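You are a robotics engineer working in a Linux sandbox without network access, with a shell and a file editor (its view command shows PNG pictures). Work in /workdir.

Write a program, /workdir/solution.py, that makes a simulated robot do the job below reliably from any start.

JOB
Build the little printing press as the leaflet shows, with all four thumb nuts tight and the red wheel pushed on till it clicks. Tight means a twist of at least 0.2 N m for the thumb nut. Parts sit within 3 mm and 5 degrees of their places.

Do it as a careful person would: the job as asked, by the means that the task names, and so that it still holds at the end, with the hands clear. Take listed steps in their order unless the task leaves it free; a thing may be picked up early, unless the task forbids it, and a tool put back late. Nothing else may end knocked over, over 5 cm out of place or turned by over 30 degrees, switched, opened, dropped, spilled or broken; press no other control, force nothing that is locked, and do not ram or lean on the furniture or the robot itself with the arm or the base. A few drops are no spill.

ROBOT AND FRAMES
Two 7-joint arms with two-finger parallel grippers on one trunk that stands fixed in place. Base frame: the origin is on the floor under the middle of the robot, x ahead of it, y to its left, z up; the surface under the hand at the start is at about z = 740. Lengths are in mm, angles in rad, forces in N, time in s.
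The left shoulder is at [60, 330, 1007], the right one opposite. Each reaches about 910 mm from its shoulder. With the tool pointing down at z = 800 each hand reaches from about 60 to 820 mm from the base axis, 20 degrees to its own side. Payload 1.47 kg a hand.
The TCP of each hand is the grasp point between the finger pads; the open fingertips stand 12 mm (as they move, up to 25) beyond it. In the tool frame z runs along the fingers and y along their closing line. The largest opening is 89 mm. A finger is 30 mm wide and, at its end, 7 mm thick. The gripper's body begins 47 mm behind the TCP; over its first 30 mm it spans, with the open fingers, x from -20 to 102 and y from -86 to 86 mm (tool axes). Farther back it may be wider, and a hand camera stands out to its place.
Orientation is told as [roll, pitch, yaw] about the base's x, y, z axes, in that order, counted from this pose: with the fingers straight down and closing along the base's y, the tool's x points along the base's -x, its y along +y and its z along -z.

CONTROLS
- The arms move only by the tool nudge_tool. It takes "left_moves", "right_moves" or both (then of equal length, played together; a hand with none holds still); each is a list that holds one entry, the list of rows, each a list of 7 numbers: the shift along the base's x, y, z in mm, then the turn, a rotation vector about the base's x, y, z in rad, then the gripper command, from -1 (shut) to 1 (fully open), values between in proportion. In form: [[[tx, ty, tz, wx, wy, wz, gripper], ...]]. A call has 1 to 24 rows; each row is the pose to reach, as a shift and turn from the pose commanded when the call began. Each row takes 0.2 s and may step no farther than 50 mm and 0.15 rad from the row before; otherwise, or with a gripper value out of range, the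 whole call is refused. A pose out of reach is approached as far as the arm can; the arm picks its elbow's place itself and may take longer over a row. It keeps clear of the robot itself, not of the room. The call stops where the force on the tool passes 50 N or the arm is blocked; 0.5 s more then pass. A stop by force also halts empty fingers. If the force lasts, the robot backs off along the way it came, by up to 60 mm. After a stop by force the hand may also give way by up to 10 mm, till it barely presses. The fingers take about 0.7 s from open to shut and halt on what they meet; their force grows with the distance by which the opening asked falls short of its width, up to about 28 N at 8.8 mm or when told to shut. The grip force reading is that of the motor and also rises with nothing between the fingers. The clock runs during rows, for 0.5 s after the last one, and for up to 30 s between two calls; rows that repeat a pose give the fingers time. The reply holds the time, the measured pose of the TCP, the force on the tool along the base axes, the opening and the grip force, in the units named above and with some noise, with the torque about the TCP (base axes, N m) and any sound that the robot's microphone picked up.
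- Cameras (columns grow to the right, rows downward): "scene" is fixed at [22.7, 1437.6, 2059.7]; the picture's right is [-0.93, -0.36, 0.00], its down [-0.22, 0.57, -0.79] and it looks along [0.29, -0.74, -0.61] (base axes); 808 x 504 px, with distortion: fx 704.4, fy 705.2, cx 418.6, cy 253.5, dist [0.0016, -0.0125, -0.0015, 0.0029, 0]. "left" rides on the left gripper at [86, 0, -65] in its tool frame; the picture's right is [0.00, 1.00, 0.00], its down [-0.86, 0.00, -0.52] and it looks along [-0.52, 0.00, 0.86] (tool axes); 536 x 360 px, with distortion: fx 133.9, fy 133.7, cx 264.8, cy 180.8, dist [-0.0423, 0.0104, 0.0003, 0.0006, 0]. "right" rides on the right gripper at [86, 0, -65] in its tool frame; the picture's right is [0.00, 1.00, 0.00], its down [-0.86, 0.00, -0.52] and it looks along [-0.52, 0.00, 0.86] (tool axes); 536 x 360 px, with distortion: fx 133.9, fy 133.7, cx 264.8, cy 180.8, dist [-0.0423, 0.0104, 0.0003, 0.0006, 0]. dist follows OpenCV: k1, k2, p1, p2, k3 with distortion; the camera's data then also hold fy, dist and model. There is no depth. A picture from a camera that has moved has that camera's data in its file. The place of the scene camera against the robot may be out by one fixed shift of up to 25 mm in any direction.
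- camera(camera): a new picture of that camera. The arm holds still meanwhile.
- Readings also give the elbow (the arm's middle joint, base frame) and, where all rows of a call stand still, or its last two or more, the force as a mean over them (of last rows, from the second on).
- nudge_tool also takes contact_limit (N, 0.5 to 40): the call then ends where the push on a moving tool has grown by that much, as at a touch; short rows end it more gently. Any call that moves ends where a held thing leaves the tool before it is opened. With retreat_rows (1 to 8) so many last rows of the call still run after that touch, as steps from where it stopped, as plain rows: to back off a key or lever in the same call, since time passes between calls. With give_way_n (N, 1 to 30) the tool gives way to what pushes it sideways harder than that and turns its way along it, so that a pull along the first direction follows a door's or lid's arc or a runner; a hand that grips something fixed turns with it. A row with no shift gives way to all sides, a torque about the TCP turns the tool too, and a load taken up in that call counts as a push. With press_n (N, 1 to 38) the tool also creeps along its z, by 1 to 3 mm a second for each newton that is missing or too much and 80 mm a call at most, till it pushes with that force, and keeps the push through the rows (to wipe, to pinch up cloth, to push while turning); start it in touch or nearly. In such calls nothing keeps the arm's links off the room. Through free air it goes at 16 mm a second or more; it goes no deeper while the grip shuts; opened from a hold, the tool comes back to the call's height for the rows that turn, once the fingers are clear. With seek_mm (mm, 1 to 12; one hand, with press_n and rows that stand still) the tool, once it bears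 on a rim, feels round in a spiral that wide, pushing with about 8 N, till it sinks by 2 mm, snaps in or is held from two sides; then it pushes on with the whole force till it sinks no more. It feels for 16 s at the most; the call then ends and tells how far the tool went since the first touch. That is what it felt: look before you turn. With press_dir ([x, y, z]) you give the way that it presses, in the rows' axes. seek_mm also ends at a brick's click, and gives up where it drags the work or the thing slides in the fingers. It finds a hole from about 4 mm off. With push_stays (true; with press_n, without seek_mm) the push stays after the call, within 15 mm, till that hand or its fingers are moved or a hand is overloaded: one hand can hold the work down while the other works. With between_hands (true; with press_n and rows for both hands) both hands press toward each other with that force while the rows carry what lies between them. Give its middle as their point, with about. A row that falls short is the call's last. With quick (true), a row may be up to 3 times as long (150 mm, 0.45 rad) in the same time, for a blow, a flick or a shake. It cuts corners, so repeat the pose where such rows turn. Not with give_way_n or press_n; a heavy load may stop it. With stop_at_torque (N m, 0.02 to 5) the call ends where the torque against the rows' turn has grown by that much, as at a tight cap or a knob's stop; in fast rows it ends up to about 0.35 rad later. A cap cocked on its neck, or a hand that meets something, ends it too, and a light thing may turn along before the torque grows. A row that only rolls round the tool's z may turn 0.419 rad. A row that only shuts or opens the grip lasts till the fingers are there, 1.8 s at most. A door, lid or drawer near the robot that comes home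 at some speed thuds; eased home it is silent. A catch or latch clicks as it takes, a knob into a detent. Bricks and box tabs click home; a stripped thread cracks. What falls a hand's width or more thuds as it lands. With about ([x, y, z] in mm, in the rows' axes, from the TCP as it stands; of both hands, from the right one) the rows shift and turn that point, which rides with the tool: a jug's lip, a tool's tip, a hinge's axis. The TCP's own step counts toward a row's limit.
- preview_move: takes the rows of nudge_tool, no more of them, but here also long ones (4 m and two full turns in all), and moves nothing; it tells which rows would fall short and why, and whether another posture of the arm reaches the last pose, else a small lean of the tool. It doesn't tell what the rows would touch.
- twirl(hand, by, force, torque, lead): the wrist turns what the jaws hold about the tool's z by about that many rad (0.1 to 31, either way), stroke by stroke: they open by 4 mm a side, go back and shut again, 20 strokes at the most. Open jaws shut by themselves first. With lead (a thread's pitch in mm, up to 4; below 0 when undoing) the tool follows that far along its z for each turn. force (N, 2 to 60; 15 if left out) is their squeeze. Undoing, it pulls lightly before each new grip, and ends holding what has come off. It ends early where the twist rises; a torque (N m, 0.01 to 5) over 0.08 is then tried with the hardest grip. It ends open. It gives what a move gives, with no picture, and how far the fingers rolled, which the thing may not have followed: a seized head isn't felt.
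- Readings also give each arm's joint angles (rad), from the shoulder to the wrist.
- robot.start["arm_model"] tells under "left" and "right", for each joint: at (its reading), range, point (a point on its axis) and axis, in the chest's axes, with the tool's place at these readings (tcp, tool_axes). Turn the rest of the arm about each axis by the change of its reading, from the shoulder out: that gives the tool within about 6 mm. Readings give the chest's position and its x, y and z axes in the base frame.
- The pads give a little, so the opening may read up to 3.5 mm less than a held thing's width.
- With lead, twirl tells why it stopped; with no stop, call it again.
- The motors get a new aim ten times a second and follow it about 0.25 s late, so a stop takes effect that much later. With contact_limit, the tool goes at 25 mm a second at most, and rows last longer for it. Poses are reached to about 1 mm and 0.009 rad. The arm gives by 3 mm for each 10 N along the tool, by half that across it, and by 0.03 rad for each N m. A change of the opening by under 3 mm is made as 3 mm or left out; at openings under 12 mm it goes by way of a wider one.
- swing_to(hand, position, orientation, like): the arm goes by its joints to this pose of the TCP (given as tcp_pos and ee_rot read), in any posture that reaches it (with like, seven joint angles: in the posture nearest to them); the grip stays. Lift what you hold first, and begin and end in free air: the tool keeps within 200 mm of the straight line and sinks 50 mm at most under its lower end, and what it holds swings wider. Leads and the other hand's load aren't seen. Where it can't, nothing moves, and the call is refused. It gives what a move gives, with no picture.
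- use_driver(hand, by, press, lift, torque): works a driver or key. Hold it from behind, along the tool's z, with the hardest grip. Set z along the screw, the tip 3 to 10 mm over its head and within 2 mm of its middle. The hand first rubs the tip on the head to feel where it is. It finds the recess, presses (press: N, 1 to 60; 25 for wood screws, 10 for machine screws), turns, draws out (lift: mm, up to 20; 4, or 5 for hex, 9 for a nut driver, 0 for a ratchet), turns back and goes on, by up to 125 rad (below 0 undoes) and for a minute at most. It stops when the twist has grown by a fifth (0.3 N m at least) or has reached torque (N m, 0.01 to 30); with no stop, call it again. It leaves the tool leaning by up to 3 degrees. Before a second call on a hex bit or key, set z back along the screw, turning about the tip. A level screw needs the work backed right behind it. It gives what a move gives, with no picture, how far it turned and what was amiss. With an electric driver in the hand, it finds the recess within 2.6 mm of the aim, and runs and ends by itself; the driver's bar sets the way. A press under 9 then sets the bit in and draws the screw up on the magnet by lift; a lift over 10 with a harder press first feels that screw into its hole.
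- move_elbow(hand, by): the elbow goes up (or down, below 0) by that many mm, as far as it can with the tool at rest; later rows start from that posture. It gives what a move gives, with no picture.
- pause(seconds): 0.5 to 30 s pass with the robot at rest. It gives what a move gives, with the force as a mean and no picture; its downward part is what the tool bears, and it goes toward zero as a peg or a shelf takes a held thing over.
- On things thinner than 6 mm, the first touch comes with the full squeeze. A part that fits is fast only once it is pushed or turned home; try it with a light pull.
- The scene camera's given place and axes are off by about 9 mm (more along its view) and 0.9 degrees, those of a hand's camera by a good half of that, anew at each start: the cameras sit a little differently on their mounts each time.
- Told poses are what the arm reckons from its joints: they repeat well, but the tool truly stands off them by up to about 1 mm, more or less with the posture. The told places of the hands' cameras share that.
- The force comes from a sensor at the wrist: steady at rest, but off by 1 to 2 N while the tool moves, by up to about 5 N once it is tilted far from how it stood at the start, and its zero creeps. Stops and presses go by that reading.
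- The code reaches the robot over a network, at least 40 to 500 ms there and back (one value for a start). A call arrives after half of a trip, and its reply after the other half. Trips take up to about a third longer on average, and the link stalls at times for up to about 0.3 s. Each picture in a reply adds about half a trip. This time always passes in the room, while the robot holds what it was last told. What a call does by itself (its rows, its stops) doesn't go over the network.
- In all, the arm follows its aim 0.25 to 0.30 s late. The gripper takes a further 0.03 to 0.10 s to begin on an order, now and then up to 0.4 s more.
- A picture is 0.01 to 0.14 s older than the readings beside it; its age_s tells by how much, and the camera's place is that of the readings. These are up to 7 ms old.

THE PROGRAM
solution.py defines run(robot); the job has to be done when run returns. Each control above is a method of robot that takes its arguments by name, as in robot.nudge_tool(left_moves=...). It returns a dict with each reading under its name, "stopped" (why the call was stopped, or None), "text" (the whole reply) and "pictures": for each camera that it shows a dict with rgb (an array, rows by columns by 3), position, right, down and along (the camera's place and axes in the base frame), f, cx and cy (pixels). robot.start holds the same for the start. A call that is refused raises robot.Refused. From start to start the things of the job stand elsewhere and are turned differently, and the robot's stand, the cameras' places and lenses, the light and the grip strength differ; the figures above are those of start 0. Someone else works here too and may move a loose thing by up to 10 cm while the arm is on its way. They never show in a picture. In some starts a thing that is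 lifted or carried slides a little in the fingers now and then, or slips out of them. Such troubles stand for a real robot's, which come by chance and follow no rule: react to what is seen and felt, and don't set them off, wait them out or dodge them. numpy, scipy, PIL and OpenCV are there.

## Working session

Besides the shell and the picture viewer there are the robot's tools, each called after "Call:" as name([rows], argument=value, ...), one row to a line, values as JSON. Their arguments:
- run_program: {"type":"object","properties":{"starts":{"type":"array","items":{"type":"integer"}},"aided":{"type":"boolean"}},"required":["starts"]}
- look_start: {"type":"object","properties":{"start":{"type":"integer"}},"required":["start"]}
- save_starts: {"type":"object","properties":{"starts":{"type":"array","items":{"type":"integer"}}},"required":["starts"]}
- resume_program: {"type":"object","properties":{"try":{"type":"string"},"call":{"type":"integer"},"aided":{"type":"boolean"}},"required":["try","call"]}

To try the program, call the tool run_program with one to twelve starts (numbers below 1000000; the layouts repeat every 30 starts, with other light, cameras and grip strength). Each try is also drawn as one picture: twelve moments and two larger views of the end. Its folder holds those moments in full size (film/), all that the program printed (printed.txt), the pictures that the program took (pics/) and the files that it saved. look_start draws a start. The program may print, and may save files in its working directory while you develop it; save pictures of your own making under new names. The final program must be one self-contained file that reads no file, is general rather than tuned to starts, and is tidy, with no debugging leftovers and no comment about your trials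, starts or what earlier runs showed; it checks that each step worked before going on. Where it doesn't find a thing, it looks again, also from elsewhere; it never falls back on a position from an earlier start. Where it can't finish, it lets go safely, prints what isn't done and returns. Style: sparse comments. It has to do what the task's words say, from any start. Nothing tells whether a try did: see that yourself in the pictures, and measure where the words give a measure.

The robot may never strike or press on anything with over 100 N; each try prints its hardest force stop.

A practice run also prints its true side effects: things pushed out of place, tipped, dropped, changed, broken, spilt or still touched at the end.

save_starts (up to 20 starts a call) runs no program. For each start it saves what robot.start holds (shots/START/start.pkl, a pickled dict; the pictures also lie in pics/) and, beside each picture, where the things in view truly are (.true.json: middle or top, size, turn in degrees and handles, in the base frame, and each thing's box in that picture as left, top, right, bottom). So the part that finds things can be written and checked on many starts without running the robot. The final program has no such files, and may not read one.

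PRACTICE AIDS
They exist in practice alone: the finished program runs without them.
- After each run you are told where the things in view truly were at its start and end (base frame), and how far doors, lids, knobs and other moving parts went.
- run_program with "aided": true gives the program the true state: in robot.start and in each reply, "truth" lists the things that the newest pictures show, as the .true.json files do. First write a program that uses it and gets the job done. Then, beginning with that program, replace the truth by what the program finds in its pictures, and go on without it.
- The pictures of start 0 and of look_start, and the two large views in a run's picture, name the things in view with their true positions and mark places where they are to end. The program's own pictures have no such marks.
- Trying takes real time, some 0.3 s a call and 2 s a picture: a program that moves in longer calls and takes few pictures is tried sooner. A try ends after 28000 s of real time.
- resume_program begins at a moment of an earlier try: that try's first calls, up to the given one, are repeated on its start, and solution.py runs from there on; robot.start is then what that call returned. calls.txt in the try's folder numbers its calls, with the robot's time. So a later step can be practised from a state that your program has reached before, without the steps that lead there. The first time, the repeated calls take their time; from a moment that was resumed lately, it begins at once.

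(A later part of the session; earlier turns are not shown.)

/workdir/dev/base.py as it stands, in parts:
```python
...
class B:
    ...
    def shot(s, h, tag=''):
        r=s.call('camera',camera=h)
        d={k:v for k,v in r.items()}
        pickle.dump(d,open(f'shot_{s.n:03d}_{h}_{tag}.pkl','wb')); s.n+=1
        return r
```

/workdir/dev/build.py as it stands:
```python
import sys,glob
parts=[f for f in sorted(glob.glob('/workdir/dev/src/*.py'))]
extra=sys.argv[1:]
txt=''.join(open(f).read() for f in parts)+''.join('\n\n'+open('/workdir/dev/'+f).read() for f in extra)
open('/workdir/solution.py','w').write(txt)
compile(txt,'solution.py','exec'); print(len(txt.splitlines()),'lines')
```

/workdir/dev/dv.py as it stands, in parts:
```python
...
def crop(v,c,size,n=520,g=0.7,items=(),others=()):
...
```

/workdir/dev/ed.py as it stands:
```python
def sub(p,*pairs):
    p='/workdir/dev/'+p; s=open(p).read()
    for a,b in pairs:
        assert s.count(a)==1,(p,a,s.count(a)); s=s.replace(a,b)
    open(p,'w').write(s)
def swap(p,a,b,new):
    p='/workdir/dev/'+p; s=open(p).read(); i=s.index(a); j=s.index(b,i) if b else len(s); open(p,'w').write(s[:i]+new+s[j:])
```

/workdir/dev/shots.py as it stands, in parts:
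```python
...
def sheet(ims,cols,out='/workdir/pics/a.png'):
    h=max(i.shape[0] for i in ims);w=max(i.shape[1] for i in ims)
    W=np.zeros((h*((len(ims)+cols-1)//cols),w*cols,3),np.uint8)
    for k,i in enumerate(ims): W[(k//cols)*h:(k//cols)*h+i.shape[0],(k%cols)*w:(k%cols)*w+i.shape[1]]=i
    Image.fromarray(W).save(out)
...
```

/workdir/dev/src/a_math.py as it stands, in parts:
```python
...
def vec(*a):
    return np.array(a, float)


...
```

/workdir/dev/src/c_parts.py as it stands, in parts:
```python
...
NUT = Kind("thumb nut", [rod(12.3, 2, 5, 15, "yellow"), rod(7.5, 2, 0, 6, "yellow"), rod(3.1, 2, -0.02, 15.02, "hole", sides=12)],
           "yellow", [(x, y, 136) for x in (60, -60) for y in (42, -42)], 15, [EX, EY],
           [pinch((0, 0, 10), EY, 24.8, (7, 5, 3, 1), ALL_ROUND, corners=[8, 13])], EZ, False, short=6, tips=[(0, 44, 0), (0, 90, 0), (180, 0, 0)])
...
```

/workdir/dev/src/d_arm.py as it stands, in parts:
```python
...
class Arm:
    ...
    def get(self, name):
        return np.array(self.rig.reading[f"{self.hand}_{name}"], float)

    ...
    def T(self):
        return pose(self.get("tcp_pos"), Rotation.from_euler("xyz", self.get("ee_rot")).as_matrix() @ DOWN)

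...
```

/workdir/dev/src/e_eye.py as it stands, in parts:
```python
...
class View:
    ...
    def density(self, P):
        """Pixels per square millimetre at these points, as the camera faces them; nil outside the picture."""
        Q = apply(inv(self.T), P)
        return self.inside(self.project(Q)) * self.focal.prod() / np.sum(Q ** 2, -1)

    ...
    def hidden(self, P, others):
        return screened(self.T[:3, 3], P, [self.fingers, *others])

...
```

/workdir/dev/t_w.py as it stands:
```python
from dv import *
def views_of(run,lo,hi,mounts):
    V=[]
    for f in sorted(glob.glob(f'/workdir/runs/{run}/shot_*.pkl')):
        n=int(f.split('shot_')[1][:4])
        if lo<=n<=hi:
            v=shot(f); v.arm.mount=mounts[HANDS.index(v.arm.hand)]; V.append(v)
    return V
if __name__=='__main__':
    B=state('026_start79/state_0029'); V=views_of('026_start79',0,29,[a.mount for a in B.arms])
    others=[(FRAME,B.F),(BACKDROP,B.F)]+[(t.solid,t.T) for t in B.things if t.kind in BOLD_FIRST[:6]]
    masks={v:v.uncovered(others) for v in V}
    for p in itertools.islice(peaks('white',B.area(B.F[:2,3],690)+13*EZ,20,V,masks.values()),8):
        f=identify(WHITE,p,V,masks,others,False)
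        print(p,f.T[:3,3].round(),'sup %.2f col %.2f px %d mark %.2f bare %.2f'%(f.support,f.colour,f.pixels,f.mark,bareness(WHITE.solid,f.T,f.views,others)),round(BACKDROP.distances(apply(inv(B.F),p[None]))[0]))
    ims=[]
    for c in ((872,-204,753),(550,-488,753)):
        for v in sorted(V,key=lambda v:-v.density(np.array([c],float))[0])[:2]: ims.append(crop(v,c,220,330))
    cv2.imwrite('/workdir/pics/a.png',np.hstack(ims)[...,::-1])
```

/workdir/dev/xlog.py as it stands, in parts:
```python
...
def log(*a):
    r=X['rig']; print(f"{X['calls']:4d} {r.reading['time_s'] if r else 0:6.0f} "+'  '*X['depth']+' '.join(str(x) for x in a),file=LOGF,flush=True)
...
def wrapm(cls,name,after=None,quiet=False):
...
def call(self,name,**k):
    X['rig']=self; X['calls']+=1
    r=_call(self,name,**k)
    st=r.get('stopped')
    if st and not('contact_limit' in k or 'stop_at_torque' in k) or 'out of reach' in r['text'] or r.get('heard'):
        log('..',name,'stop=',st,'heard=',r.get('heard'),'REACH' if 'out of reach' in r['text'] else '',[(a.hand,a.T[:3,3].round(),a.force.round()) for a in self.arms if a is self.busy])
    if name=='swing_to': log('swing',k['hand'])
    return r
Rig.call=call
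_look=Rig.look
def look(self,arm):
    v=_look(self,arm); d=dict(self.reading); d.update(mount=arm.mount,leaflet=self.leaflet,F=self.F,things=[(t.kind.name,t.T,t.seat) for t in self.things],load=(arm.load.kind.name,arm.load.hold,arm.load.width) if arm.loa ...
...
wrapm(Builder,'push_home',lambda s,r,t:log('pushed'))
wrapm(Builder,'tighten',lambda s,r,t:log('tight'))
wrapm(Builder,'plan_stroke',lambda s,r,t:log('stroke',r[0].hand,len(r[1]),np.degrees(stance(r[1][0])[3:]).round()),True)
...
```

Call:
run_program(starts=[1078,1059,1064,1050,1051,1053,1057,1061,1067,1069])

```text
start 1078: the program ran to its end; ended at 2003 s after 718 calls; force stops 0; side effects: none; picture: runs/036_start1078/film.png
truly, at the start (base frame, mm): white bearing middle [532.0, -519.0, 753.0], turned 52.0 degrees; black bridge middle [354.0, -409.0, 753.0], turned -78.0 degrees; bronze bearing middle [624.0, -594.0, 750.0], turned 152.0 degrees; white bearing middle [635.0, -664.0, 753.0], turned 7.0 degrees; black bridge middle [630.0, -431.0, 753.0], turned 39.0 degrees; drive roller middle [658.0, 9.0, 766.0], turned -95.0 degrees; dark top roller middle [678.0, 83.0, 768.0], turned -95.0 degrees; orange guide roller middle [684.0, 150.0, 757.0], turned -95.0 degrees; orange guide roller middle [688.0, 199.0, 757.0], turned -95.0 degrees; brown press bed middle [855.0, -515.0, 764.0], turned -176.0 degrees; thumb nut middle [412.0, -85.0, 747.0], turned -70.0 degrees; thumb nut middle [496.0, 34.0, 747.0], turned 56.0 degrees; thumb nut middle [828.0, 116.0, 747.0], turned 33.0 degrees; thumb nut middle [520.0, 269.0, 747.0], turned 51.0 degrees; red hand wheel middle [804.0, -27.0, 798.0], turned -102.0 degrees
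truly, at the end (base frame, mm): black bridge middle [590.0, -199.0, 881.0], turned 90.0 degrees; bronze bearing middle [590.0, -200.0, 801.0], turned -90.0 degrees; white bearing middle [590.0, -200.0, 853.0], turned 90.0 degrees; black bridge middle [710.0, -200.0, 881.0], turned 91.0 degrees; drive roller middle [637.0, -200.0, 804.0], turned -90.0 degrees; dark top roller middle [651.0, -200.0, 848.0], turned -90.0 degrees; orange guide roller middle [651.0, -120.0, 813.0], turned 90.0 degrees; orange guide roller middle [651.0, -280.0, 813.0], turned -90.0 degrees; brown press bed middle [651.0, -199.0, 833.0], turned 90.0 degrees; thumb nut middle [710.0, -158.0, 883.0], turned 44.0 degrees; thumb nut middle [710.0, -242.0, 883.0], turned -101.0 degrees; thumb nut middle [590.0, -242.0, 883.0], turned -9.0 degrees; thumb nut middle [590.0, -158.0, 883.0], turned -79.0 degrees; red hand wheel middle [561.0, -200.0, 804.0], turned -90.0 degrees

start 1059: the program ran to its end; ended at 2002 s after 671 calls; force stops 0; side effects: none; picture: runs/036_start1059/film.png
truly, at the start (base frame, mm): bronze bearing middle [610.0, -172.0, 750.0], turned 71.0 degrees; white bearing middle [791.0, -87.0, 753.0], turned 97.0 degrees; black bridge middle [473.0, -5.0, 753.0], turned 23.0 degrees; bronze bearing middle [619.0, -383.0, 750.0], turned 151.0 degrees; white bearing middle [429.0, -119.0, 753.0], turned 94.0 degrees; black bridge middle [501.0, -207.0, 753.0], turned -71.0 degrees; drive roller middle [661.0, 203.0, 766.0], turned -99.0 degrees; dark top roller middle [687.0, 275.0, 768.0], turned -99.0 degrees; orange guide roller middle [698.0, 341.0, 757.0], turned -99.0 degrees; orange guide roller middle [706.0, 390.0, 757.0], turned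 -99.0 degrees; brown press bed middle [783.0, -377.0, 762.0], turned 3.0 degrees; thumb nut middle [409.0, 235.0, 747.0], turned 9.0 degrees; thumb nut middle [502.0, 110.0, 747.0], turned -101.0 degrees; thumb nut middle [487.0, 196.0, 747.0], turned 47.0 degrees; thumb nut middle [666.0, 483.0, 747.0], turned 92.0 degrees; red hand wheel middle [803.0, 58.0, 798.0], turned -55.0 degrees
truly, at the end (base frame, mm): white bearing middle [590.0, 0.0, 853.0], turned -90.0 degrees; black bridge middle [590.0, 1.0, 881.0], turned -90.0 degrees; bronze bearing middle [590.0, 0.0, 801.0], turned -90.0 degrees; black bridge middle [709.0, 0.0, 881.0], turned -90.0 degrees; drive roller middle [637.0, -1.0, 804.0], turned -90.0 degrees; dark top roller middle [651.0, -1.0, 848.0], turned 90.0 degrees; orange guide roller middle [650.0, 80.0, 813.0], turned -90.0 degrees; orange guide roller middle [649.0, -80.0, 813.0], turned -90.0 degrees; brown press bed middle [651.0, 0.0, 833.0], turned 90.0 degrees; thumb nut middle [710.0, 42.0, 883.0], turned -43.0 degrees; thumb nut middle [710.0, -42.0, 883.0], turned -29.0 degrees; thumb nut middle [590.0, -42.0, 883.0], turned 59.0 degrees; thumb nut middle [590.0, 42.0, 883.0], turned -74.0 degrees; red hand wheel middle [561.0, 0.0, 804.0], turned -90.0 degrees

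start 1064: the program ran to its end; ended at 1718 s after 632 calls; force stops 0; side effects: none; picture: runs/036_start1064/film.png
truly, at the start (base frame, mm): bronze bearing middle [517.0, -240.0, 750.0], turned -76.0 degrees; white bearing middle [761.0, -333.0, 753.0], turned -104.0 degrees; black bridge middle [805.0, -97.0, 753.0], turned 76.0 degrees; bronze bearing middle [530.0, 123.0, 750.0], turned -94.0 degrees; white bearing middle [488.0, -133.0, 753.0], turned 98.0 degrees; black bridge middle [357.0, -205.0, 753.0], turned 174.0 degrees; drive roller middle [677.0, 177.0, 766.0], turned -89.0 degrees; dark top roller middle [689.0, 253.0, 768.0], turned -89.0 degrees; orange guide roller middle [688.0, 320.0, 757.0], turned -89.0 degrees; orange guide roller middle [687.0, 370.0, 757.0], turned -89.0 degrees; brown press bed middle [646.0, -258.0, 767.0], turned -78.0 degrees; thumb nut middle [455.0, 104.0, 747.0], turned -92.0 degrees; thumb nut middle [375.0, 39.0, 747.0], turned 15.0 degrees; thumb nut middle [448.0, 303.0, 747.0], turned -16.0 degrees; red hand wheel middle [820.0, 193.0, 798.0], turned -85.0 degrees; roller rest middle [689.0, 268.0, 748.0], turned -89.0 degrees
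truly, at the end (base frame, mm): bronze bearing middle [590.0, 0.0, 801.0], turned -90.0 degrees; white bearing middle [590.0, 0.0, 853.0], turned -90.0 degrees; black bridge middle [710.0, 0.0, 881.0], turned 90.0 degrees; white bearing middle [710.0, 0.0, 853.0], turned -90.0 degrees; black bridge middle [590.0, 1.0, 881.0], turned 90.0 degrees; drive roller middle [637.0, 0.0, 804.0], turned -90.0 degrees; dark top roller middle [651.0, 0.0, 848.0], turned 90.0 degrees; orange guide roller middle [650.0, -80.0, 813.0], turned -90.0 degrees; orange guide roller middle [650.0, 80.0, 813.0], turned -90.0 degrees; brown press bed middle [651.0, 0.0, 833.0], turned -90.0 degrees; thumb nut middle [710.0, 42.0, 883.0], turned -55.0 degrees; thumb nut middle [590.0, -42.0, 883.0], turned -98.0 degrees; thumb nut middle [710.0, -42.0, 883.0], turned 32.0 degrees; thumb nut middle [590.0, 42.0, 883.0], turned 168.0 degrees; red hand wheel middle [561.0, 0.0, 804.0], turned -90.0 degrees

start 1050: the program ran to its end; ended at 1726 s after 619 calls; force stops 0; side effects: none; picture: runs/036_start1050/film.png
truly, at the start (base frame, mm): bronze bearing middle [452.0, -98.0, 750.0], turned 0.0 degrees; white bearing middle [373.0, -361.0, 753.0], turned -21.0 degrees; black bridge middle [473.0, -328.0, 753.0], turned -170.0 degrees; bronze bearing middle [805.0, -234.0, 750.0], turned -43.0 degrees; white bearing middle [567.0, -285.0, 753.0], turned 48.0 degrees; black bridge middle [497.0, -472.0, 753.0], turned -180.0 degrees; drive roller middle [652.0, 123.0, 766.0], turned -74.0 degrees; dark top roller middle [645.0, 199.0, 768.0], turned -74.0 degrees; orange guide roller middle [626.0, 263.0, 757.0], turned -74.0 degrees; orange guide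 roller middle [613.0, 311.0, 757.0], turned -74.0 degrees; brown press bed middle [711.0, -419.0, 767.0], turned -85.0 degrees; thumb nut middle [485.0, -220.0, 747.0], turned 1.0 degrees; thumb nut middle [533.0, -144.0, 747.0], turned 125.0 degrees; thumb nut middle [781.0, 279.0, 747.0], turned -135.0 degrees; red hand wheel middle [816.0, -12.0, 798.0], turned -76.0 degrees
truly, at the end (base frame, mm): white bearing middle [590.0, -100.0, 853.0], turned 90.0 degrees; black bridge middle [590.0, -99.0, 881.0], turned -90.0 degrees; bronze bearing middle [590.0, -100.0, 801.0], turned -90.0 degrees; white bearing middle [710.0, -100.0, 853.0], turned -90.0 degrees; black bridge middle [710.0, -99.0, 881.0], turned -90.0 degrees; drive roller middle [637.0, -100.0, 804.0], turned -90.0 degrees; dark top roller middle [651.0, -100.0, 848.0], turned -90.0 degrees; orange guide roller middle [649.0, -20.0, 813.0], turned 90.0 degrees; orange guide roller middle [651.0, -180.0, 813.0], turned 90.0 degrees; brown press bed middle [651.0, -99.0, 833.0], turned -90.0 degrees; thumb nut middle [710.0, -142.0, 883.0], turned -166.0 degrees; thumb nut middle [710.0, -58.0, 883.0], turned 61.0 degrees; thumb nut middle [590.0, -142.0, 883.0], turned 49.0 degrees; thumb nut middle [590.0, -58.0, 883.0], turned -67.0 degrees; red hand wheel middle [561.0, -100.0, 804.0], turned -90.0 degrees

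start 1051: the program ran to its end; ended at 2022 s after 690 calls; force stops 0; side effects: none; picture: runs/036_start1051/film.png
truly, at the start (base frame, mm): bronze bearing middle [447.0, -208.0, 750.0], turned 69.0 degrees; white bearing middle [791.0, -156.0, 753.0], turned -148.0 degrees; black bridge middle [392.0, -324.0, 753.0], turned -103.0 degrees; bronze bearing middle [765.0, -335.0, 750.0], turned 96.0 degrees; white bearing middle [517.0, -457.0, 753.0], turned -74.0 degrees; black bridge middle [436.0, -523.0, 753.0], turned -34.0 degrees; drive roller middle [645.0, 53.0, 766.0], turned -97.0 degrees; dark top roller middle [669.0, 126.0, 768.0], turned -97.0 degrees; orange guide roller middle [677.0, 192.0, 757.0], turned -97.0 degrees; orange guide roller middle [684.0, 242.0, 757.0], turned -97.0 degrees; brown press bed middle [747.0, -503.0, 767.0], turned -82.0 degrees; thumb nut middle [518.0, -133.0, 747.0], turned -49.0 degrees; thumb nut middle [408.0, 107.0, 747.0], turned 10.0 degrees; thumb nut middle [466.0, 255.0, 747.0], turned -16.0 degrees; red hand wheel middle [805.0, 56.0, 798.0], turned -67.0 degrees; roller rest middle [670.0, 141.0, 748.0], turned -97.0 degrees
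truly, at the end (base frame, mm): black bridge middle [710.0, -150.0, 881.0], turned -90.0 degrees; bronze bearing middle [590.0, -150.0, 801.0], turned 90.0 degrees; white bearing middle [590.0, -150.0, 853.0], turned -90.0 degrees; black bridge middle [589.0, -149.0, 881.0], turned 90.0 degrees; drive roller middle [637.0, -150.0, 804.0], turned -90.0 degrees; dark top roller middle [651.0, -150.0, 848.0], turned -90.0 degrees; orange guide roller middle [650.0, -70.0, 813.0], turned 90.0 degrees; orange guide roller middle [651.0, -230.0, 813.0], turned 90.0 degrees; brown press bed middle [651.0, -149.0, 833.0], turned -90.0 degrees; thumb nut middle [710.0, -108.0, 883.0], turned -157.0 degrees; thumb nut middle [710.0, -192.0, 883.0], turned -7.0 degrees; thumb nut middle [590.0, -192.0, 883.0], turned -8.0 degrees; thumb nut middle [590.0, -108.0, 883.0], turned -2.0 degrees; red hand wheel middle [561.0, -150.0, 804.0], turned -90.0 degrees; bed rest middle [696.0, -484.0, 748.0], turned -60.0 degrees

start 1053: the program ran to its end; ended at 2078 s after 792 calls; force stops 0; side effects: none; picture: runs/036_start1053/film.png
truly, at the start (base frame, mm): bronze bearing middle [542.0, -218.0, 750.0], turned -16.0 degrees; white bearing middle [533.0, -322.0, 753.0], turned 101.0 degrees; black bridge middle [459.0, -202.0, 753.0], turned 136.0 degrees; bronze bearing middle [400.0, -35.0, 750.0], turned 135.0 degrees; white bearing middle [345.0, -299.0, 753.0], turned 137.0 degrees; black bridge middle [537.0, -475.0, 753.0], turned -96.0 degrees; drive roller middle [653.0, 111.0, 766.0], turned -96.0 degrees; dark top roller middle [675.0, 185.0, 768.0], turned -96.0 degrees; orange guide roller middle [682.0, 251.0, 757.0], turned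 -96.0 degrees; orange guide roller middle [687.0, 301.0, 757.0], turned -96.0 degrees; brown press bed middle [692.0, -329.0, 765.0], turned -168.0 degrees; thumb nut middle [484.0, 28.0, 747.0], turned 85.0 degrees; thumb nut middle [449.0, -114.0, 747.0], turned 141.0 degrees; thumb nut middle [475.0, 109.0, 747.0], turned 60.0 degrees; red hand wheel middle [813.0, 112.0, 798.0], turned -72.0 degrees
truly, at the end (base frame, mm): bronze bearing middle [590.0, -100.0, 801.0], turned -90.0 degrees; white bearing middle [710.0, -100.0, 853.0], turned -90.0 degrees; black bridge middle [710.0, -100.0, 881.0], turned 90.0 degrees; white bearing middle [590.0, -100.0, 853.0], turned 90.0 degrees; black bridge middle [590.0, -99.0, 881.0], turned -90.0 degrees; drive roller middle [637.0, -100.0, 804.0], turned -90.0 degrees; dark top roller middle [651.0, -100.0, 848.0], turned -90.0 degrees; orange guide roller middle [649.0, -20.0, 813.0], turned 90.0 degrees; orange guide roller middle [650.0, -180.0, 813.0], turned -90.0 degrees; brown press bed middle [650.0, -100.0, 833.0], turned 90.0 degrees; thumb nut middle [590.0, -58.0, 883.0], turned 78.0 degrees; thumb nut middle [590.0, -142.0, 883.0], turned -166.0 degrees; thumb nut middle [710.0, -142.0, 883.0], turned -109.0 degrees; thumb nut middle [710.0, -58.0, 883.0], turned -174.0 degrees; red hand wheel middle [561.0, -100.0, 804.0], turned -90.0 degrees

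start 1057: the program ran to its end; ended at 1615 s after 559 calls; force stops 0; side effects: none; picture: runs/036_start1057/film.png
truly, at the start (base frame, mm): bronze bearing middle [464.0, -455.0, 750.0], turned -98.0 degrees; white bearing middle [429.0, -175.0, 753.0], turned -111.0 degrees; black bridge middle [445.0, -381.0, 753.0], turned -153.0 degrees; white bearing middle [539.0, -63.0, 753.0], turned 51.0 degrees; black bridge middle [513.0, -311.0, 753.0], turned 178.0 degrees; drive roller middle [658.0, 144.0, 766.0], turned -98.0 degrees; dark top roller middle [682.0, 217.0, 768.0], turned -98.0 degrees; orange guide roller middle [691.0, 283.0, 757.0], turned -98.0 degrees; orange guide roller middle [698.0, 333.0, 757.0], turned -98.0 degrees; brown press bed middle [758.0, -334.0, 767.0], turned -79.0 degrees; thumb nut middle [463.0, -107.0, 747.0], turned -57.0 degrees; thumb nut middle [609.0, 61.0, 747.0], turned -147.0 degrees; thumb nut middle [534.0, 14.0, 747.0], turned -83.0 degrees; thumb nut middle [499.0, 242.0, 747.0], turned -98.0 degrees; red hand wheel middle [805.0, 76.0, 798.0], turned -79.0 degrees; roller rest middle [684.0, 232.0, 748.0], turned -98.0 degrees
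truly, at the end (base frame, mm): bronze bearing middle [590.0, -100.0, 801.0], turned -90.0 degrees; white bearing middle [710.0, -100.0, 853.0], turned -90.0 degrees; black bridge middle [590.0, -100.0, 881.0], turned 90.0 degrees; white bearing middle [590.0, -100.0, 853.0], turned 90.0 degrees; black bridge middle [710.0, -99.0, 881.0], turned -90.0 degrees; drive roller middle [637.0, -100.0, 804.0], turned -90.0 degrees; dark top roller middle [651.0, -99.0, 848.0], turned -90.0 degrees; orange guide roller middle [651.0, -20.0, 813.0], turned 90.0 degrees; orange guide roller middle [650.0, -180.0, 813.0], turned 90.0 degrees; brown press bed middle [651.0, -100.0, 833.0], turned -90.0 degrees; thumb nut middle [710.0, -142.0, 883.0], turned 58.0 degrees; thumb nut middle [590.0, -142.0, 883.0], turned -25.0 degrees; thumb nut middle [710.0, -58.0, 883.0], turned -88.0 degrees; thumb nut middle [590.0, -58.0, 883.0], turned 87.0 degrees; red hand wheel middle [561.0, -100.0, 804.0], turned -90.0 degrees

start 1061: the program ran to its end; ended at 1718 s after 591 calls; force stops 0; side effects: none; picture: runs/036_start1061/film.png
truly, at the start (base frame, mm): bronze bearing middle [433.0, -80.0, 750.0], turned -5.0 degrees; white bearing middle [724.0, -571.0, 753.0], turned 16.0 degrees; black bridge middle [430.0, -256.0, 753.0], turned -46.0 degrees; bronze bearing middle [517.0, -506.0, 750.0], turned -109.0 degrees; white bearing middle [613.0, -534.0, 753.0], turned 44.0 degrees; black bridge middle [502.0, -391.0, 753.0], turned 56.0 degrees; drive roller middle [672.0, 83.0, 766.0], turned -88.0 degrees; dark top roller middle [683.0, 159.0, 768.0], turned -88.0 degrees; orange guide roller middle [681.0, 226.0, 757.0], turned -88.0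 degrees; orange guide roller middle [679.0, 276.0, 757.0], turned -88.0 degrees; brown press bed middle [678.0, -359.0, 767.0], turned -116.0 degrees; thumb nut middle [541.0, 286.0, 747.0], turned 132.0 degrees; thumb nut middle [504.0, 45.0, 747.0], turned -54.0 degrees; thumb nut middle [415.0, 118.0, 747.0], turned 22.0 degrees; red hand wheel middle [817.0, 93.0, 798.0], turned -114.0 degrees; roller rest middle [683.0, 174.0, 748.0], turned -88.0 degrees
truly, at the end (base frame, mm): white bearing middle [590.0, -100.0, 853.0], turned 90.0 degrees; black bridge middle [590.0, -99.0, 881.0], turned -90.0 degrees; bronze bearing middle [590.0, -100.0, 801.0], turned -90.0 degrees; black bridge middle [709.0, -99.0, 881.0], turned 90.0 degrees; drive roller middle [637.0, -100.0, 804.0], turned -90.0 degrees; dark top roller middle [651.0, -100.0, 848.0], turned 90.0 degrees; orange guide roller middle [650.0, -20.0, 813.0], turned 90.0 degrees; orange guide roller middle [651.0, -180.0, 813.0], turned 90.0 degrees; brown press bed middle [651.0, -100.0, 833.0], turned 90.0 degrees; thumb nut middle [710.0, -58.0, 883.0], turned 175.0 degrees; thumb nut middle [590.0, -142.0, 883.0], turned -29.0 degrees; thumb nut middle [590.0, -58.0, 883.0], turned 122.0 degrees; thumb nut middle [710.0, -142.0, 883.0], turned 144.0 degrees; red hand wheel middle [561.0, -100.0, 804.0], turned -90.0 degrees; bed rest middle [678.0, -359.0, 748.0], turned -116.0 degrees

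start 1067: the program ran to its end; ended at 2251 s after 796 calls; force stops 0; side effects: none; picture: runs/036_start1067/film.png
truly, at the start (base frame, mm): bronze bearing middle [538.0, 13.0, 750.0], turned 6.0 degrees; white bearing middle [503.0, -129.0, 753.0], turned -127.0 degrees; black bridge middle [412.0, 34.0, 753.0], turned -70.0 degrees; bronze bearing middle [384.0, -211.0, 750.0], turned -106.0 degrees; white bearing middle [455.0, -321.0, 753.0], turned -132.0 degrees; black bridge middle [545.0, -269.0, 753.0], turned 143.0 degrees; drive roller middle [633.0, 169.0, 766.0], turned -101.0 degrees; dark top roller middle [661.0, 240.0, 768.0], turned -101.0 degrees; orange guide roller middle [673.0, 306.0, 757.0], turned -101.0 degrees; orange guide roller middle [682.0, 355.0, 757.0], turned -101.0 degrees; brown press bed middle [817.0, -407.0, 760.0], turned 6.0 degrees; thumb nut middle [488.0, 403.0, 747.0], turned 179.0 degrees; thumb nut middle [469.0, 289.0, 747.0], turned -24.0 degrees; thumb nut middle [428.0, -118.0, 747.0], turned -30.0 degrees; thumb nut middle [501.0, 126.0, 747.0], turned 10.0 degrees; red hand wheel middle [794.0, 136.0, 798.0], turned -65.0 degrees
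truly, at the end (base frame, mm): bronze bearing middle [590.0, -50.0, 801.0], turned -90.0 degrees; white bearing middle [590.0, -50.0, 853.0], turned 90.0 degrees; black bridge middle [589.0, -49.0, 881.0], turned -90.0 degrees; white bearing middle [710.0, -50.0, 853.0], turned 90.0 degrees; black bridge middle [710.0, -50.0, 881.0], turned -90.0 degrees; drive roller middle [637.0, -51.0, 804.0], turned -90.0 degrees; dark top roller middle [650.0, -50.0, 848.0], turned 90.0 degrees; orange guide roller middle [651.0, 30.0, 813.0], turned 90.0 degrees; orange guide roller middle [650.0, -130.0, 813.0], turned 90.0 degrees; brown press bed middle [651.0, -51.0, 833.0], turned 90.0 degrees; thumb nut middle [590.0, -92.0, 883.0], turned -29.0 degrees; thumb nut middle [590.0, -8.0, 883.0], turned 169.0 degrees; thumb nut middle [710.0, -8.0, 883.0], turned 115.0 degrees; thumb nut middle [710.0, -92.0, 883.0], turned 179.0 degrees; red hand wheel middle [561.0, -50.0, 804.0], turned -90.0 degrees

start 1069: the program ran to its end; ended at 1803 s after 768 calls; force stops 0; side effects: none; picture: runs/036_start1069/film.png
truly, at the start (base frame, mm): bronze bearing middle [533.0, -229.0, 750.0], turned 31.0 degrees; white bearing middle [583.0, -160.0, 753.0], turned 17.0 degrees; black bridge middle [530.0, -64.0, 753.0], turned 81.0 degrees; bronze bearing middle [632.0, -233.0, 750.0], turned 59.0 degrees; white bearing middle [550.0, -488.0, 753.0], turned -8.0 degrees; black bridge middle [510.0, -378.0, 753.0], turned 56.0 degrees; drive roller middle [629.0, 169.0, 766.0], turned -94.0 degrees; dark top roller middle [649.0, 243.0, 768.0], turned -94.0 degrees; orange guide roller middle [654.0, 309.0, 757.0], turned -94.0 degrees; orange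 guide roller middle [658.0, 359.0, 757.0], turned -94.0 degrees; brown press bed middle [785.0, -346.0, 767.0], turned -88.0 degrees; thumb nut middle [495.0, 262.0, 747.0], turned 34.0 degrees; thumb nut middle [565.0, 42.0, 747.0], turned -21.0 degrees; thumb nut middle [777.0, 316.0, 747.0], turned 127.0 degrees; thumb nut middle [544.0, 289.0, 747.0], turned -20.0 degrees; red hand wheel middle [812.0, 54.0, 798.0], turned -87.0 degrees
truly, at the end (base frame, mm): bronze bearing middle [640.0, -50.0, 801.0], turned 90.0 degrees; white bearing middle [640.0, -50.0, 853.0], turned -90.0 degrees; black bridge middle [761.0, -49.0, 881.0], turned -90.0 degrees; black bridge middle [640.0, -49.0, 881.0], turned 90.0 degrees; drive roller middle [687.0, -50.0, 804.0], turned -90.0 degrees; dark top roller middle [701.0, -50.0, 848.0], turned 90.0 degrees; orange guide roller middle [701.0, -130.0, 813.0], turned 90.0 degrees; orange guide roller middle [700.0, 30.0, 813.0], turned -90.0 degrees; brown press bed middle [700.0, -51.0, 833.0], turned -90.0 degrees; thumb nut middle [760.0, -92.0, 883.0], turned 23.0 degrees; thumb nut middle [640.0, -92.0, 883.0], turned 21.0 degrees; thumb nut middle [760.0, -8.0, 883.0], turned 127.0 degrees; thumb nut middle [640.0, -8.0, 883.0], turned 169.0 degrees; red hand wheel middle [611.0, -50.0, 804.0], turned -90.0 degrees
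```

```bash
cd /workdir/dev; export OMP_NUM_THREADS=1 OPENBLAS_NUM_THREADS=1; cat ../runs/036_*/printed.txt; python summ.py 036 | grep -v truth-est | cut -c1-150 | awk '/^==/{n=0} n++<24'
```

```text
== 036_start1050  619   1726 end; cpu 93
  27 : make_room thumb nut@[ 747. -139.  748.]
  27 : rake thumb nut@[ 747. -139.  748.]
  42 : examine 0.47 [ 4.4 -6.3 -0.1 -0.  -0.   0.3] 
  53 : examine 0.61 [ 2.5  7.6 -0.   0.   0.  -0. ] 
  53 : put_back right
  56 : load 0.71 [-2.3  0.6  0.1 -0.2 -0.5  0.2] 
  192 centre_bed: bed [  0.    0.7   0.    0.2  -0.  180. ] 
  292 mount bridge 0: !! Trouble the bridge was missed
  299 mount bridge 0: near [ 497. -472.] ['bridge@[ 508. -392.  752.] lie0 '] missing []
  614 push_home wheel: snap
  615 push_home wheel: .. nudge_tool stop= stopped in row 21 (left hand): the held thing left the tool; the commanded pose is now the measured one hea
  618 centre_bed: bed [  0.    0.4   0.    0.2  -0.  180. ] 
  tighten calls [43, 42, 49, 43]
== 036_start1051  690   2022 end; cpu 82
  62 mount bronze bearing 0: !! Trouble the bronze bearing slipped
  69 mount bronze bearing 0: near [ 448. -207.] ['thumb nut@[ 518. -133.  748.] lie0 ', 'bronze bearing@[ 447. -205.  750.] lie0 '] missing []
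  185 centre_bed: bed [ 0.   1.2  0.  -0.   0.   0. ] 
  260 mount white bearing 1: load 0.59 [-0.2  0.3  3.1 -0.2  0.1  0.2] 
  373 mount thumb nut 1: .. nudge_tool stop= stopped in row 7 (right hand): the held thing left the tool; the commanded pose is now the measured one h
  373 mount thumb nut 1: !! Trouble the thumb nut slipped
  383 mount thumb nut 1: near [408. 106.] ['thumb nut@[373. 203. 752.] lie90 '] missing []
  520 mount thumb nut 3: load 0.7 [-0.6  0.3  2.3 -0.1  0.3 -0.1] 
  531 mount thumb nut 3: near [430.   2.] ['thumb nut@[430.   3. 747.] lie0 '] missing []
  542 mount thumb nut 3: .. nudge_tool stop= stopped in row 10 (right hand): the held thing left the tool; the commanded pose is now the measured one 
  542 mount thumb nut 3: !! Trouble the thumb nut slipped
  549 mount thumb nut 3: near [442. -12.] [] missing ['thumb nut']
  559 mount thumb nut 3: near [261. 140.] ['thumb nut@[261. 138. 747.] lie180 '] missing []
  584 mount thumb nut 3: near [430.   1.] ['thumb nut@[408.  -2. 747.] lie0 '] missing []
  683 push_home wheel: snap
  684 push_home wheel: .. nudge_tool stop= stopped in row 20 (left hand): the held thing left the tool; the commanded pose is now the measured one hea
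  689 centre_bed: bed [ 0.   1.3  0.  -0.   0.   0. ] 
  tighten calls [39, 43, 45, 42]
== 036_start1053  792   2078 end; cpu 98
  27 : search
  145 : near [484.  29.] ['thumb nut@[474. 109. 748.] lie0 ', 'bronze bearing@[399. -34. 750.] lie0 ', 'thumb nut@[483.  29. 747.] lie0 '] missing []
  145 : make_room thumb nut@[ 786. -108.  747.]
  145 : rake thumb nut@[ 786. -108.  747.]
  165 : examine 0.48 [ 1.8  4.9  0.2  0.   0.  -0.5] 
  165 : put_back left
  276 mount guide roller 1: .. nudge_tool stop= stopped in row 7 (left hand): the held thing left the tool; the commanded pose is now the measured one
  276 mount guide roller 1: !! Trouble the guide roller slipped
  285 mount guide roller 1: near [687. 300.] ['top roller@[674. 185. 768.] lie0 ', 'guide roller@[695. 270. 757.] lie0 '] missing []
  328 centre_bed: bed [ 0.   0.3  0.   0.  -0.  -0. ] 
  404 mount white bearing 1: !! Trouble the white bearing was missed
  418 mount white bearing 1: near [ 345. -299.] ['white bearing@[ 405. -243.  753.] lie0 '] missing []
  476 mount bridge 1: !! Trouble the bridge slipped
  483 mount bridge 1: near [ 536. -474.] ['bridge@[ 532. -474.  753.] lie0 '] missing []
  490 mount bridge 1: !! Trouble the bridge slipped
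  490 mount bridge 1: put_back right
  492 mount bridge 1: load 0.66 [ 0.3  0.1  4.7 -0.   0.5 -0. ] 
  787 push_home wheel: snap
  788 push_home wheel: .. nudge_tool stop= stopped in row 19 (left hand): the held thing left the tool; the commanded pose is now the measured one hea
  791 centre_bed: bed [ 0. -0.  0.  0. -0. -0.] 
  tighten calls [42, 50, 42, 39]
== 036_start1057  559   1614 end; cpu 60
  162 centre_bed: bed [  0.    0.1   0.    0.1   0.  180. ] 
  554 push_home wheel: snap
  558 centre_bed: bed [  0.    0.    0.    0.1   0.  180. ] 
  tighten calls [42, 41, 41, 40]
== 036_start1059  671   2002 end; cpu 73
  37 : .. nudge_tool stop= stopped in row 7 (right hand): the held thing left the tool; the commanded pose is now the measured one heard= None  [('rig
  37 : !! Trouble the white bearing slipped
  37 : put_back right
  38 : !! Trouble the white bearing slipped
  45 : near [783. -88.] [] missing ['white bearing']
  161 centre_bed: bed [  0.    0.2   0.    0.3  -0.1 180. ] 
  172 mount top roller 0: load 0.28 [ 0.3  0.2  0.1 -0.  -0.6  0.1] 
  225 mount white bearing 1: search
  266 mount white bearing 1: near [461.  81.] ['bridge@[472.  -5. 753.] lie0 ', 'thumb nut@[502. 111. 748.] lie0 ', 'thumb nut@[486. 198. 748.] lie0 '
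  479 mount thumb nut 2: .. nudge_tool stop= stopped in row 1 (left hand): the held thing left the tool; the commanded pose is now the measured one he
  479 mount thumb nut 2: !! Trouble the thumb nut slipped
  487 mount thumb nut 2: near [487. 197.] ['thumb nut@[470. 202. 752.] lie90 '] missing []
  554 mount thumb nut 3: load 0.73 [-4.5 -0.   3.8  0.   0.2  0. ] 
  567 mount thumb nut 3: near [430.   1.] ['thumb nut@[428.   0. 747.] lie0 '] missing []
  646 mount wheel 0: gauge [-8.2 -0.1 -0.6] 0.48 2.9 
  666 push_home wheel: snap
  670 centre_bed: bed [  0.    0.5   0.    0.3  -0.1 180. ] 
  tighten calls [40, 46, 37, 41]
== 036_start1061  591   1718 end; cpu 81
  27 : make_room thumb nut@[783. -82. 747.]
  27 : rake thumb nut@[783. -82. 747.]
  42 : examine 0.54 [-1.8 -7.9  0.1  0.   0.   0.2] 
  50 : examine 0.57 [ 2.9 -5.9  0.   0.  -0.  -1.2] 
  50 : put_back right
  188 centre_bed: bed [  0.   -0.1   0.    0.    0.1 180. ] 
  199 mount top roller 0: load 0.31 [-0.5  0.2 -0.3  0.  -0.4  0.1] 
  582 push_home wheel: snap
  590 centre_bed: bed [  0.   -0.2   0.    0.    0.1 180. ] 
  tighten calls [48, 40, 42, 38]
== 036_start1064  632   1718 end; cpu 57
  176 centre_bed: bed [  0.    0.4   0.    0.3  -0.  180. ] 
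  187 mount top roller 0: load 0.33 [-0.5  0.2  0.2 -0.  -0.4  0.1] 
  252 mount white bearing 1: !! Trouble the white bearing was missed
  259 mount white bearing 1: near [ 761. -333.] ['white bearing@[ 812. -262.  753.] lie0 '] missing []
  627 push_home wheel: snap
  631 centre_bed: bed [  0.   -0.2   0.    0.3  -0.  180. ] 
  tighten calls [40, 42, 67, 42]
== 036_start1067  796   2251 end; cpu 398
  115 mount guide roller 0: gauge [ 1.4  0.  -3.7] 0.67 2.4 
  121 mount guide roller 1: !! Trouble the guide roller slipped
  128 mount guide roller 1: near [681. 356.] ['top roller@[660. 241. 768.] lie0 ', 'guide roller@[680. 354. 757.] lie0 '] missing []
  170 centre_bed: gauge [ 0.1  3.7 -0.2] 0.56 2.8 
  182 centre_bed: bed [ -0.3  -0.5   0.    0.1  -0.1 180. ] 
  288 mount bridge 0: .. nudge_tool stop= stopped in row 6 (right hand): the held thing left the tool; the commanded pose is now the measured one hear
  288 mount bridge 0: !! Trouble the bridge slipped
  295 mount bridge 0: near [412.  35.] ['bridge@[421.  40. 752.] lie0 '] missing []
  323 mount bridge 1: !! Trouble the bridge slipped
  323 mount bridge 1: put_back left
  325 mount bridge 1: load 0.38 [ 1.   0.6  4.2 -0.2  0.5  0.4] 
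  351 mount thumb nut 0: examine 0.1 [-0.3 -0.5 -0.2  0.  -0.   0. ] 
  609 mount wheel 0: .. nudge_tool stop= stopped in row 12 (left hand): the held thing left the tool; the commanded pose is now the measured one heard
  609 mount wheel 0: !! Trouble the wheel slipped
  616 mount wheel 0: near [638.  26.] [] missing ['wheel']
  616 mount wheel 0: search
  708 mount wheel 0: near [639.  36.] ['wheel@[639.  36. 851.] lie69 '] missing []
  723 mount wheel 0: load 0.26 [ 0.6 -0.1 -1.2  0.  -0.1 -0.1] 
  734 mount wheel 0: !! Trouble the wheel is not where it was
  741 mount wheel 0: near [430.  10.] ['wheel@[395.   7. 750.] lie90 '] missing []
  757 mount wheel 0: examine 0.38 [-3.9  1.5  0.4  0.1 -0.   0.9] 
  791 push_home wheel: snap
  792 push_home wheel: .. nudge_tool stop= stopped in row 22 (left hand): the held thing left the tool; the commanded pose is now the measured one hea
== 036_start1069  768   1803 end; cpu 49
  91 mount guide roller 0: load 0.61 [-1.   0.4  5.3 -0.2 -0.8  0.2] 
  138 centre_bed: bed [  0.    1.1   0.    0.2  -0.  180. ] 
  149 mount top roller 0: load 0.3 [-0.7 -0.3 -0.1 -0.  -0.6 -0. ] 
  155 mount top roller 0: gauge [ 0.3  0.8 -3.5] 0.35 2.6 
  279 mount thumb nut 0: !! Trouble the thumb nut was missed
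  287 mount thumb nut 0: near [777. 316.] ['thumb nut@[819. 225. 748.] lie0 '] missing []
  763 push_home wheel: snap
  764 push_home wheel: .. nudge_tool stop= stopped in row 19 (left hand): the held thing left the tool; the commanded pose is now the measured one hea
  767 centre_bed: bed [  0.   -1.    0.    0.2  -0.  180. ] 
  tighten calls [222, 52, 50, 44]
== 036_start1078  718   2003 end; cpu 61
  29 : make_room bronze bearing@[ 753. -268.  750.]
  29 : rake bronze bearing@[ 753. -268.  750.]
  46 : examine 0.35 [-6.   5.7 -0.1 -0.   0.  14. ] 
  57 : examine 0.43 [ -0.5   6.1   0.   -0.   -0.  -15.4] 
  57 : put_back right
  60 : load 0.64 [ 3.2  0.9 -1.4 -0.2  1.7  0.1] 
  205 mount bed 0: load 0.41 [ 1.9  0.5  5.5 -1.4  1.6  1.6] 
  231 mount bed 0: load 0.3 [-2.9  0.1  4.   1.1  0.1 -0.9] 
  248 mount bed 0: load 0.33 [-0.2  0.2  0.   0.1 -0.1 -0.1] 
  262 mount bed 0: !! Trouble the bed does not go in
  262 mount bed 0: put_back right
  262 mount bed 0: !! Trouble there is no free way
  262 mount bed 0: put_back right
  266 mount bed 0: load 0.31 [-0.2 -0.2  0.4 -0.2  0.1 -0.1] 
  270 mount bed 0: 15 stops
  296 centre_bed: bed [0.  1.2 0.  0.  0.  0. ] 
  687 push_home wheel: snap
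  717 centre_bed: bed [-0.6  1.1  0.   0.   0.   0. ] 
  tighten calls [39, 40, 41, 43]
```

```bash
cd /workdir/runs; grep -A14 "mount bed" 036_start1051/log.txt | cut -c1-170; grep -h "stroke" 036_start1069/log.txt 034_start1032/log.txt | cut -c1-100; cd ../dev; export OMP_NUM_THREADS=1 OPENBLAS_NUM_THREADS=1; cat > t_9.py <<'E'
from t_w import *
ims=[]; c=vec(720,-490,756); last=-99
for f in sorted(glob.glob('/workdir/runs/036_start1051/shot_*')):
    v=shot(f); n=int(v.name[:4])
    if v.density(c[None])[0]>0.1 and not v.hidden(c[None],[])[0] and n>last+8:
        im=crop(v,c,330,300); cv2.putText(im,v.name,(5,20),0,0.6,(255,0,0),2); ims.append(im); last=n
print(len(ims)); sheet(ims[:12],6,'/workdir/pics/a.png')
E
python t_9.py
```

```text
 161    412 mount bed 0
 161    412   take <right bed@[ 747. -502.  767.] w12 gap36 d0 [  -0.    0. -172.]->[  -0.    0. -180.]>
 163    418     swing left
 167    424     examine 0.33 [ 0.1  0.4 -0.2  0.  -0.1 -0.1] 
 168    431     creep [ 0.1 -0.4  0.7] [ 0.  -0.2 -0.3] 
 170    435     held gap 12.0 
 170    435   set_in <right bed@[ 747. -502.  767.] w12 gap36 d0 [  -0.   -0. -172.]->[  -0.    0. -180.]> 0
 172    440     load 0.51 [ 0.7 -0.5  0.1  0.3  0.7 -0. ] 
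 172    440     frame [ 0.6 -0.2  0.1]
 177    453     creep [-0.1 -0.9  0.1] [0.3 0.  0.2] 
 178    455     creep [0.1 0.6 1.5] [-0.3 -0.1  3.2] 
 182    463 frame [ 0.4 -0.2  0. ]
 182    463 gauge [-0.3  0.6 -2.3] 0.47 2.5 
 182    463 centre_bed
 185    470   frame [-0.4  0.  -0.1]
 302    643   stroke left 11 [   5.  -24. -168.]
 541   1096   stroke right 15 [  16.   -4. -104.]
 611   1317   stroke left 19 [   0.   -0. -136.]
 679   1537   stroke right 19 [  0.  -0. -88.]
 325    689   stroke right 11 [  14.   -8. -120.]
 411    935   stroke right 17 [  16.   -4. -104.]
 642   1370   stroke right 19 [  0.  -0. -80.]
 714   1608   stroke right 19 [  0.  -0. -88.]
8
```

View /workdir/pics/a.png

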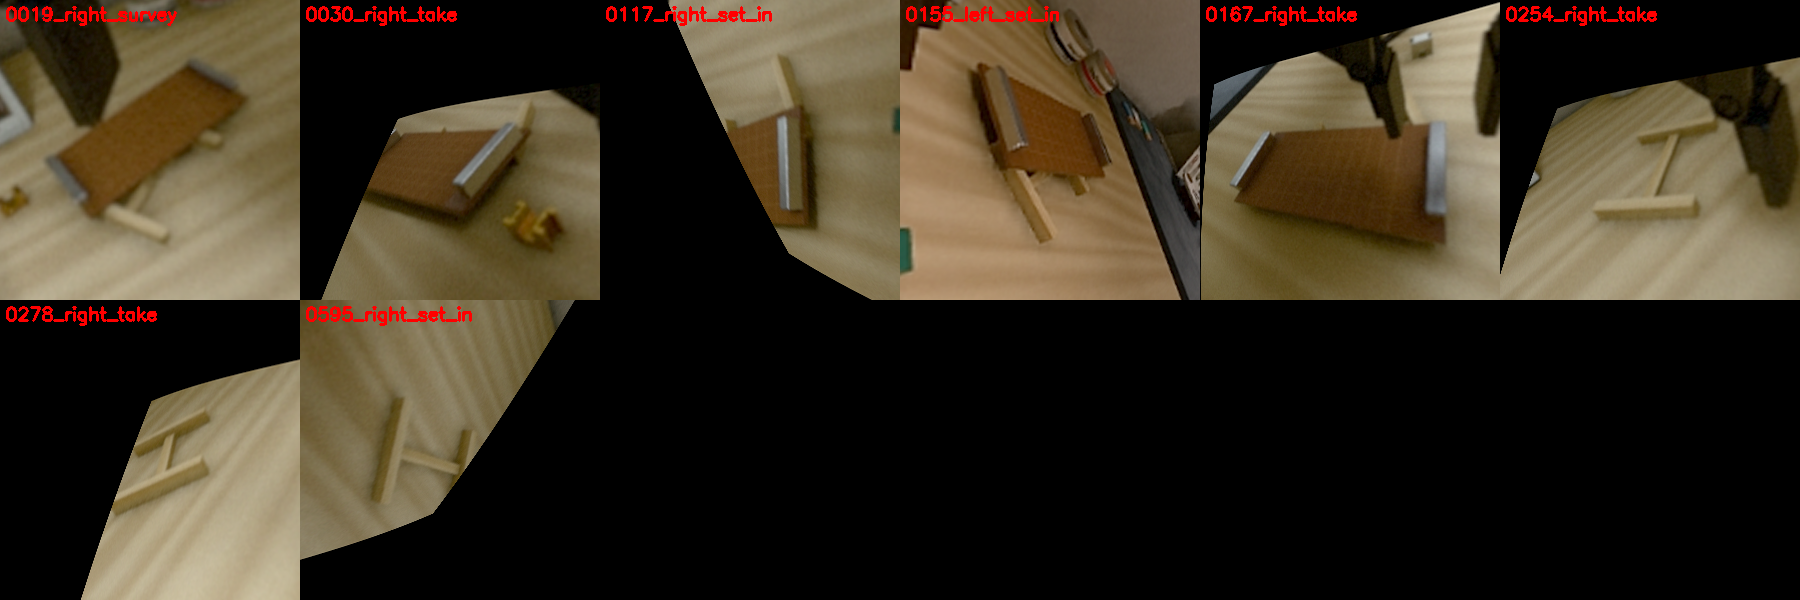

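```bash
cd /workdir/dev; export OMP_NUM_THREADS=1 OPENBLAS_NUM_THREADS=1; python - <<'E'
from ed import *
sub('xlog.py',("""    if name=='swing_to': log('swing',k['hand'])
""","""    if name=='swing_to': log('swing',k['hand'])
    if X['tag']=='tighten' and name=='nudge_tool' and self.busy:
        a=self.busy; n=min((t for t in self.things if t.kind is NUT),key=lambda t:np.linalg.norm(t.middle-a.T[:3,3]))
        X.setdefault('tw',[]).append(('S' if st else 's' if 'stop_at_torque' in k else '')+'%.2f'%(a.get('ft_torque')[2]+np.cross(a.T[:3,3]-n.T[:3,3],a.force)[2]/1000))
"""),("wrapm(Builder,'tighten',lambda s,r,t:log('tight'))","wrapm(Builder,'tighten',lambda s,r,t:log('tight',*X.pop('tw')))"))
E
python build.py xlog.py
```

```text
2160 lines
```

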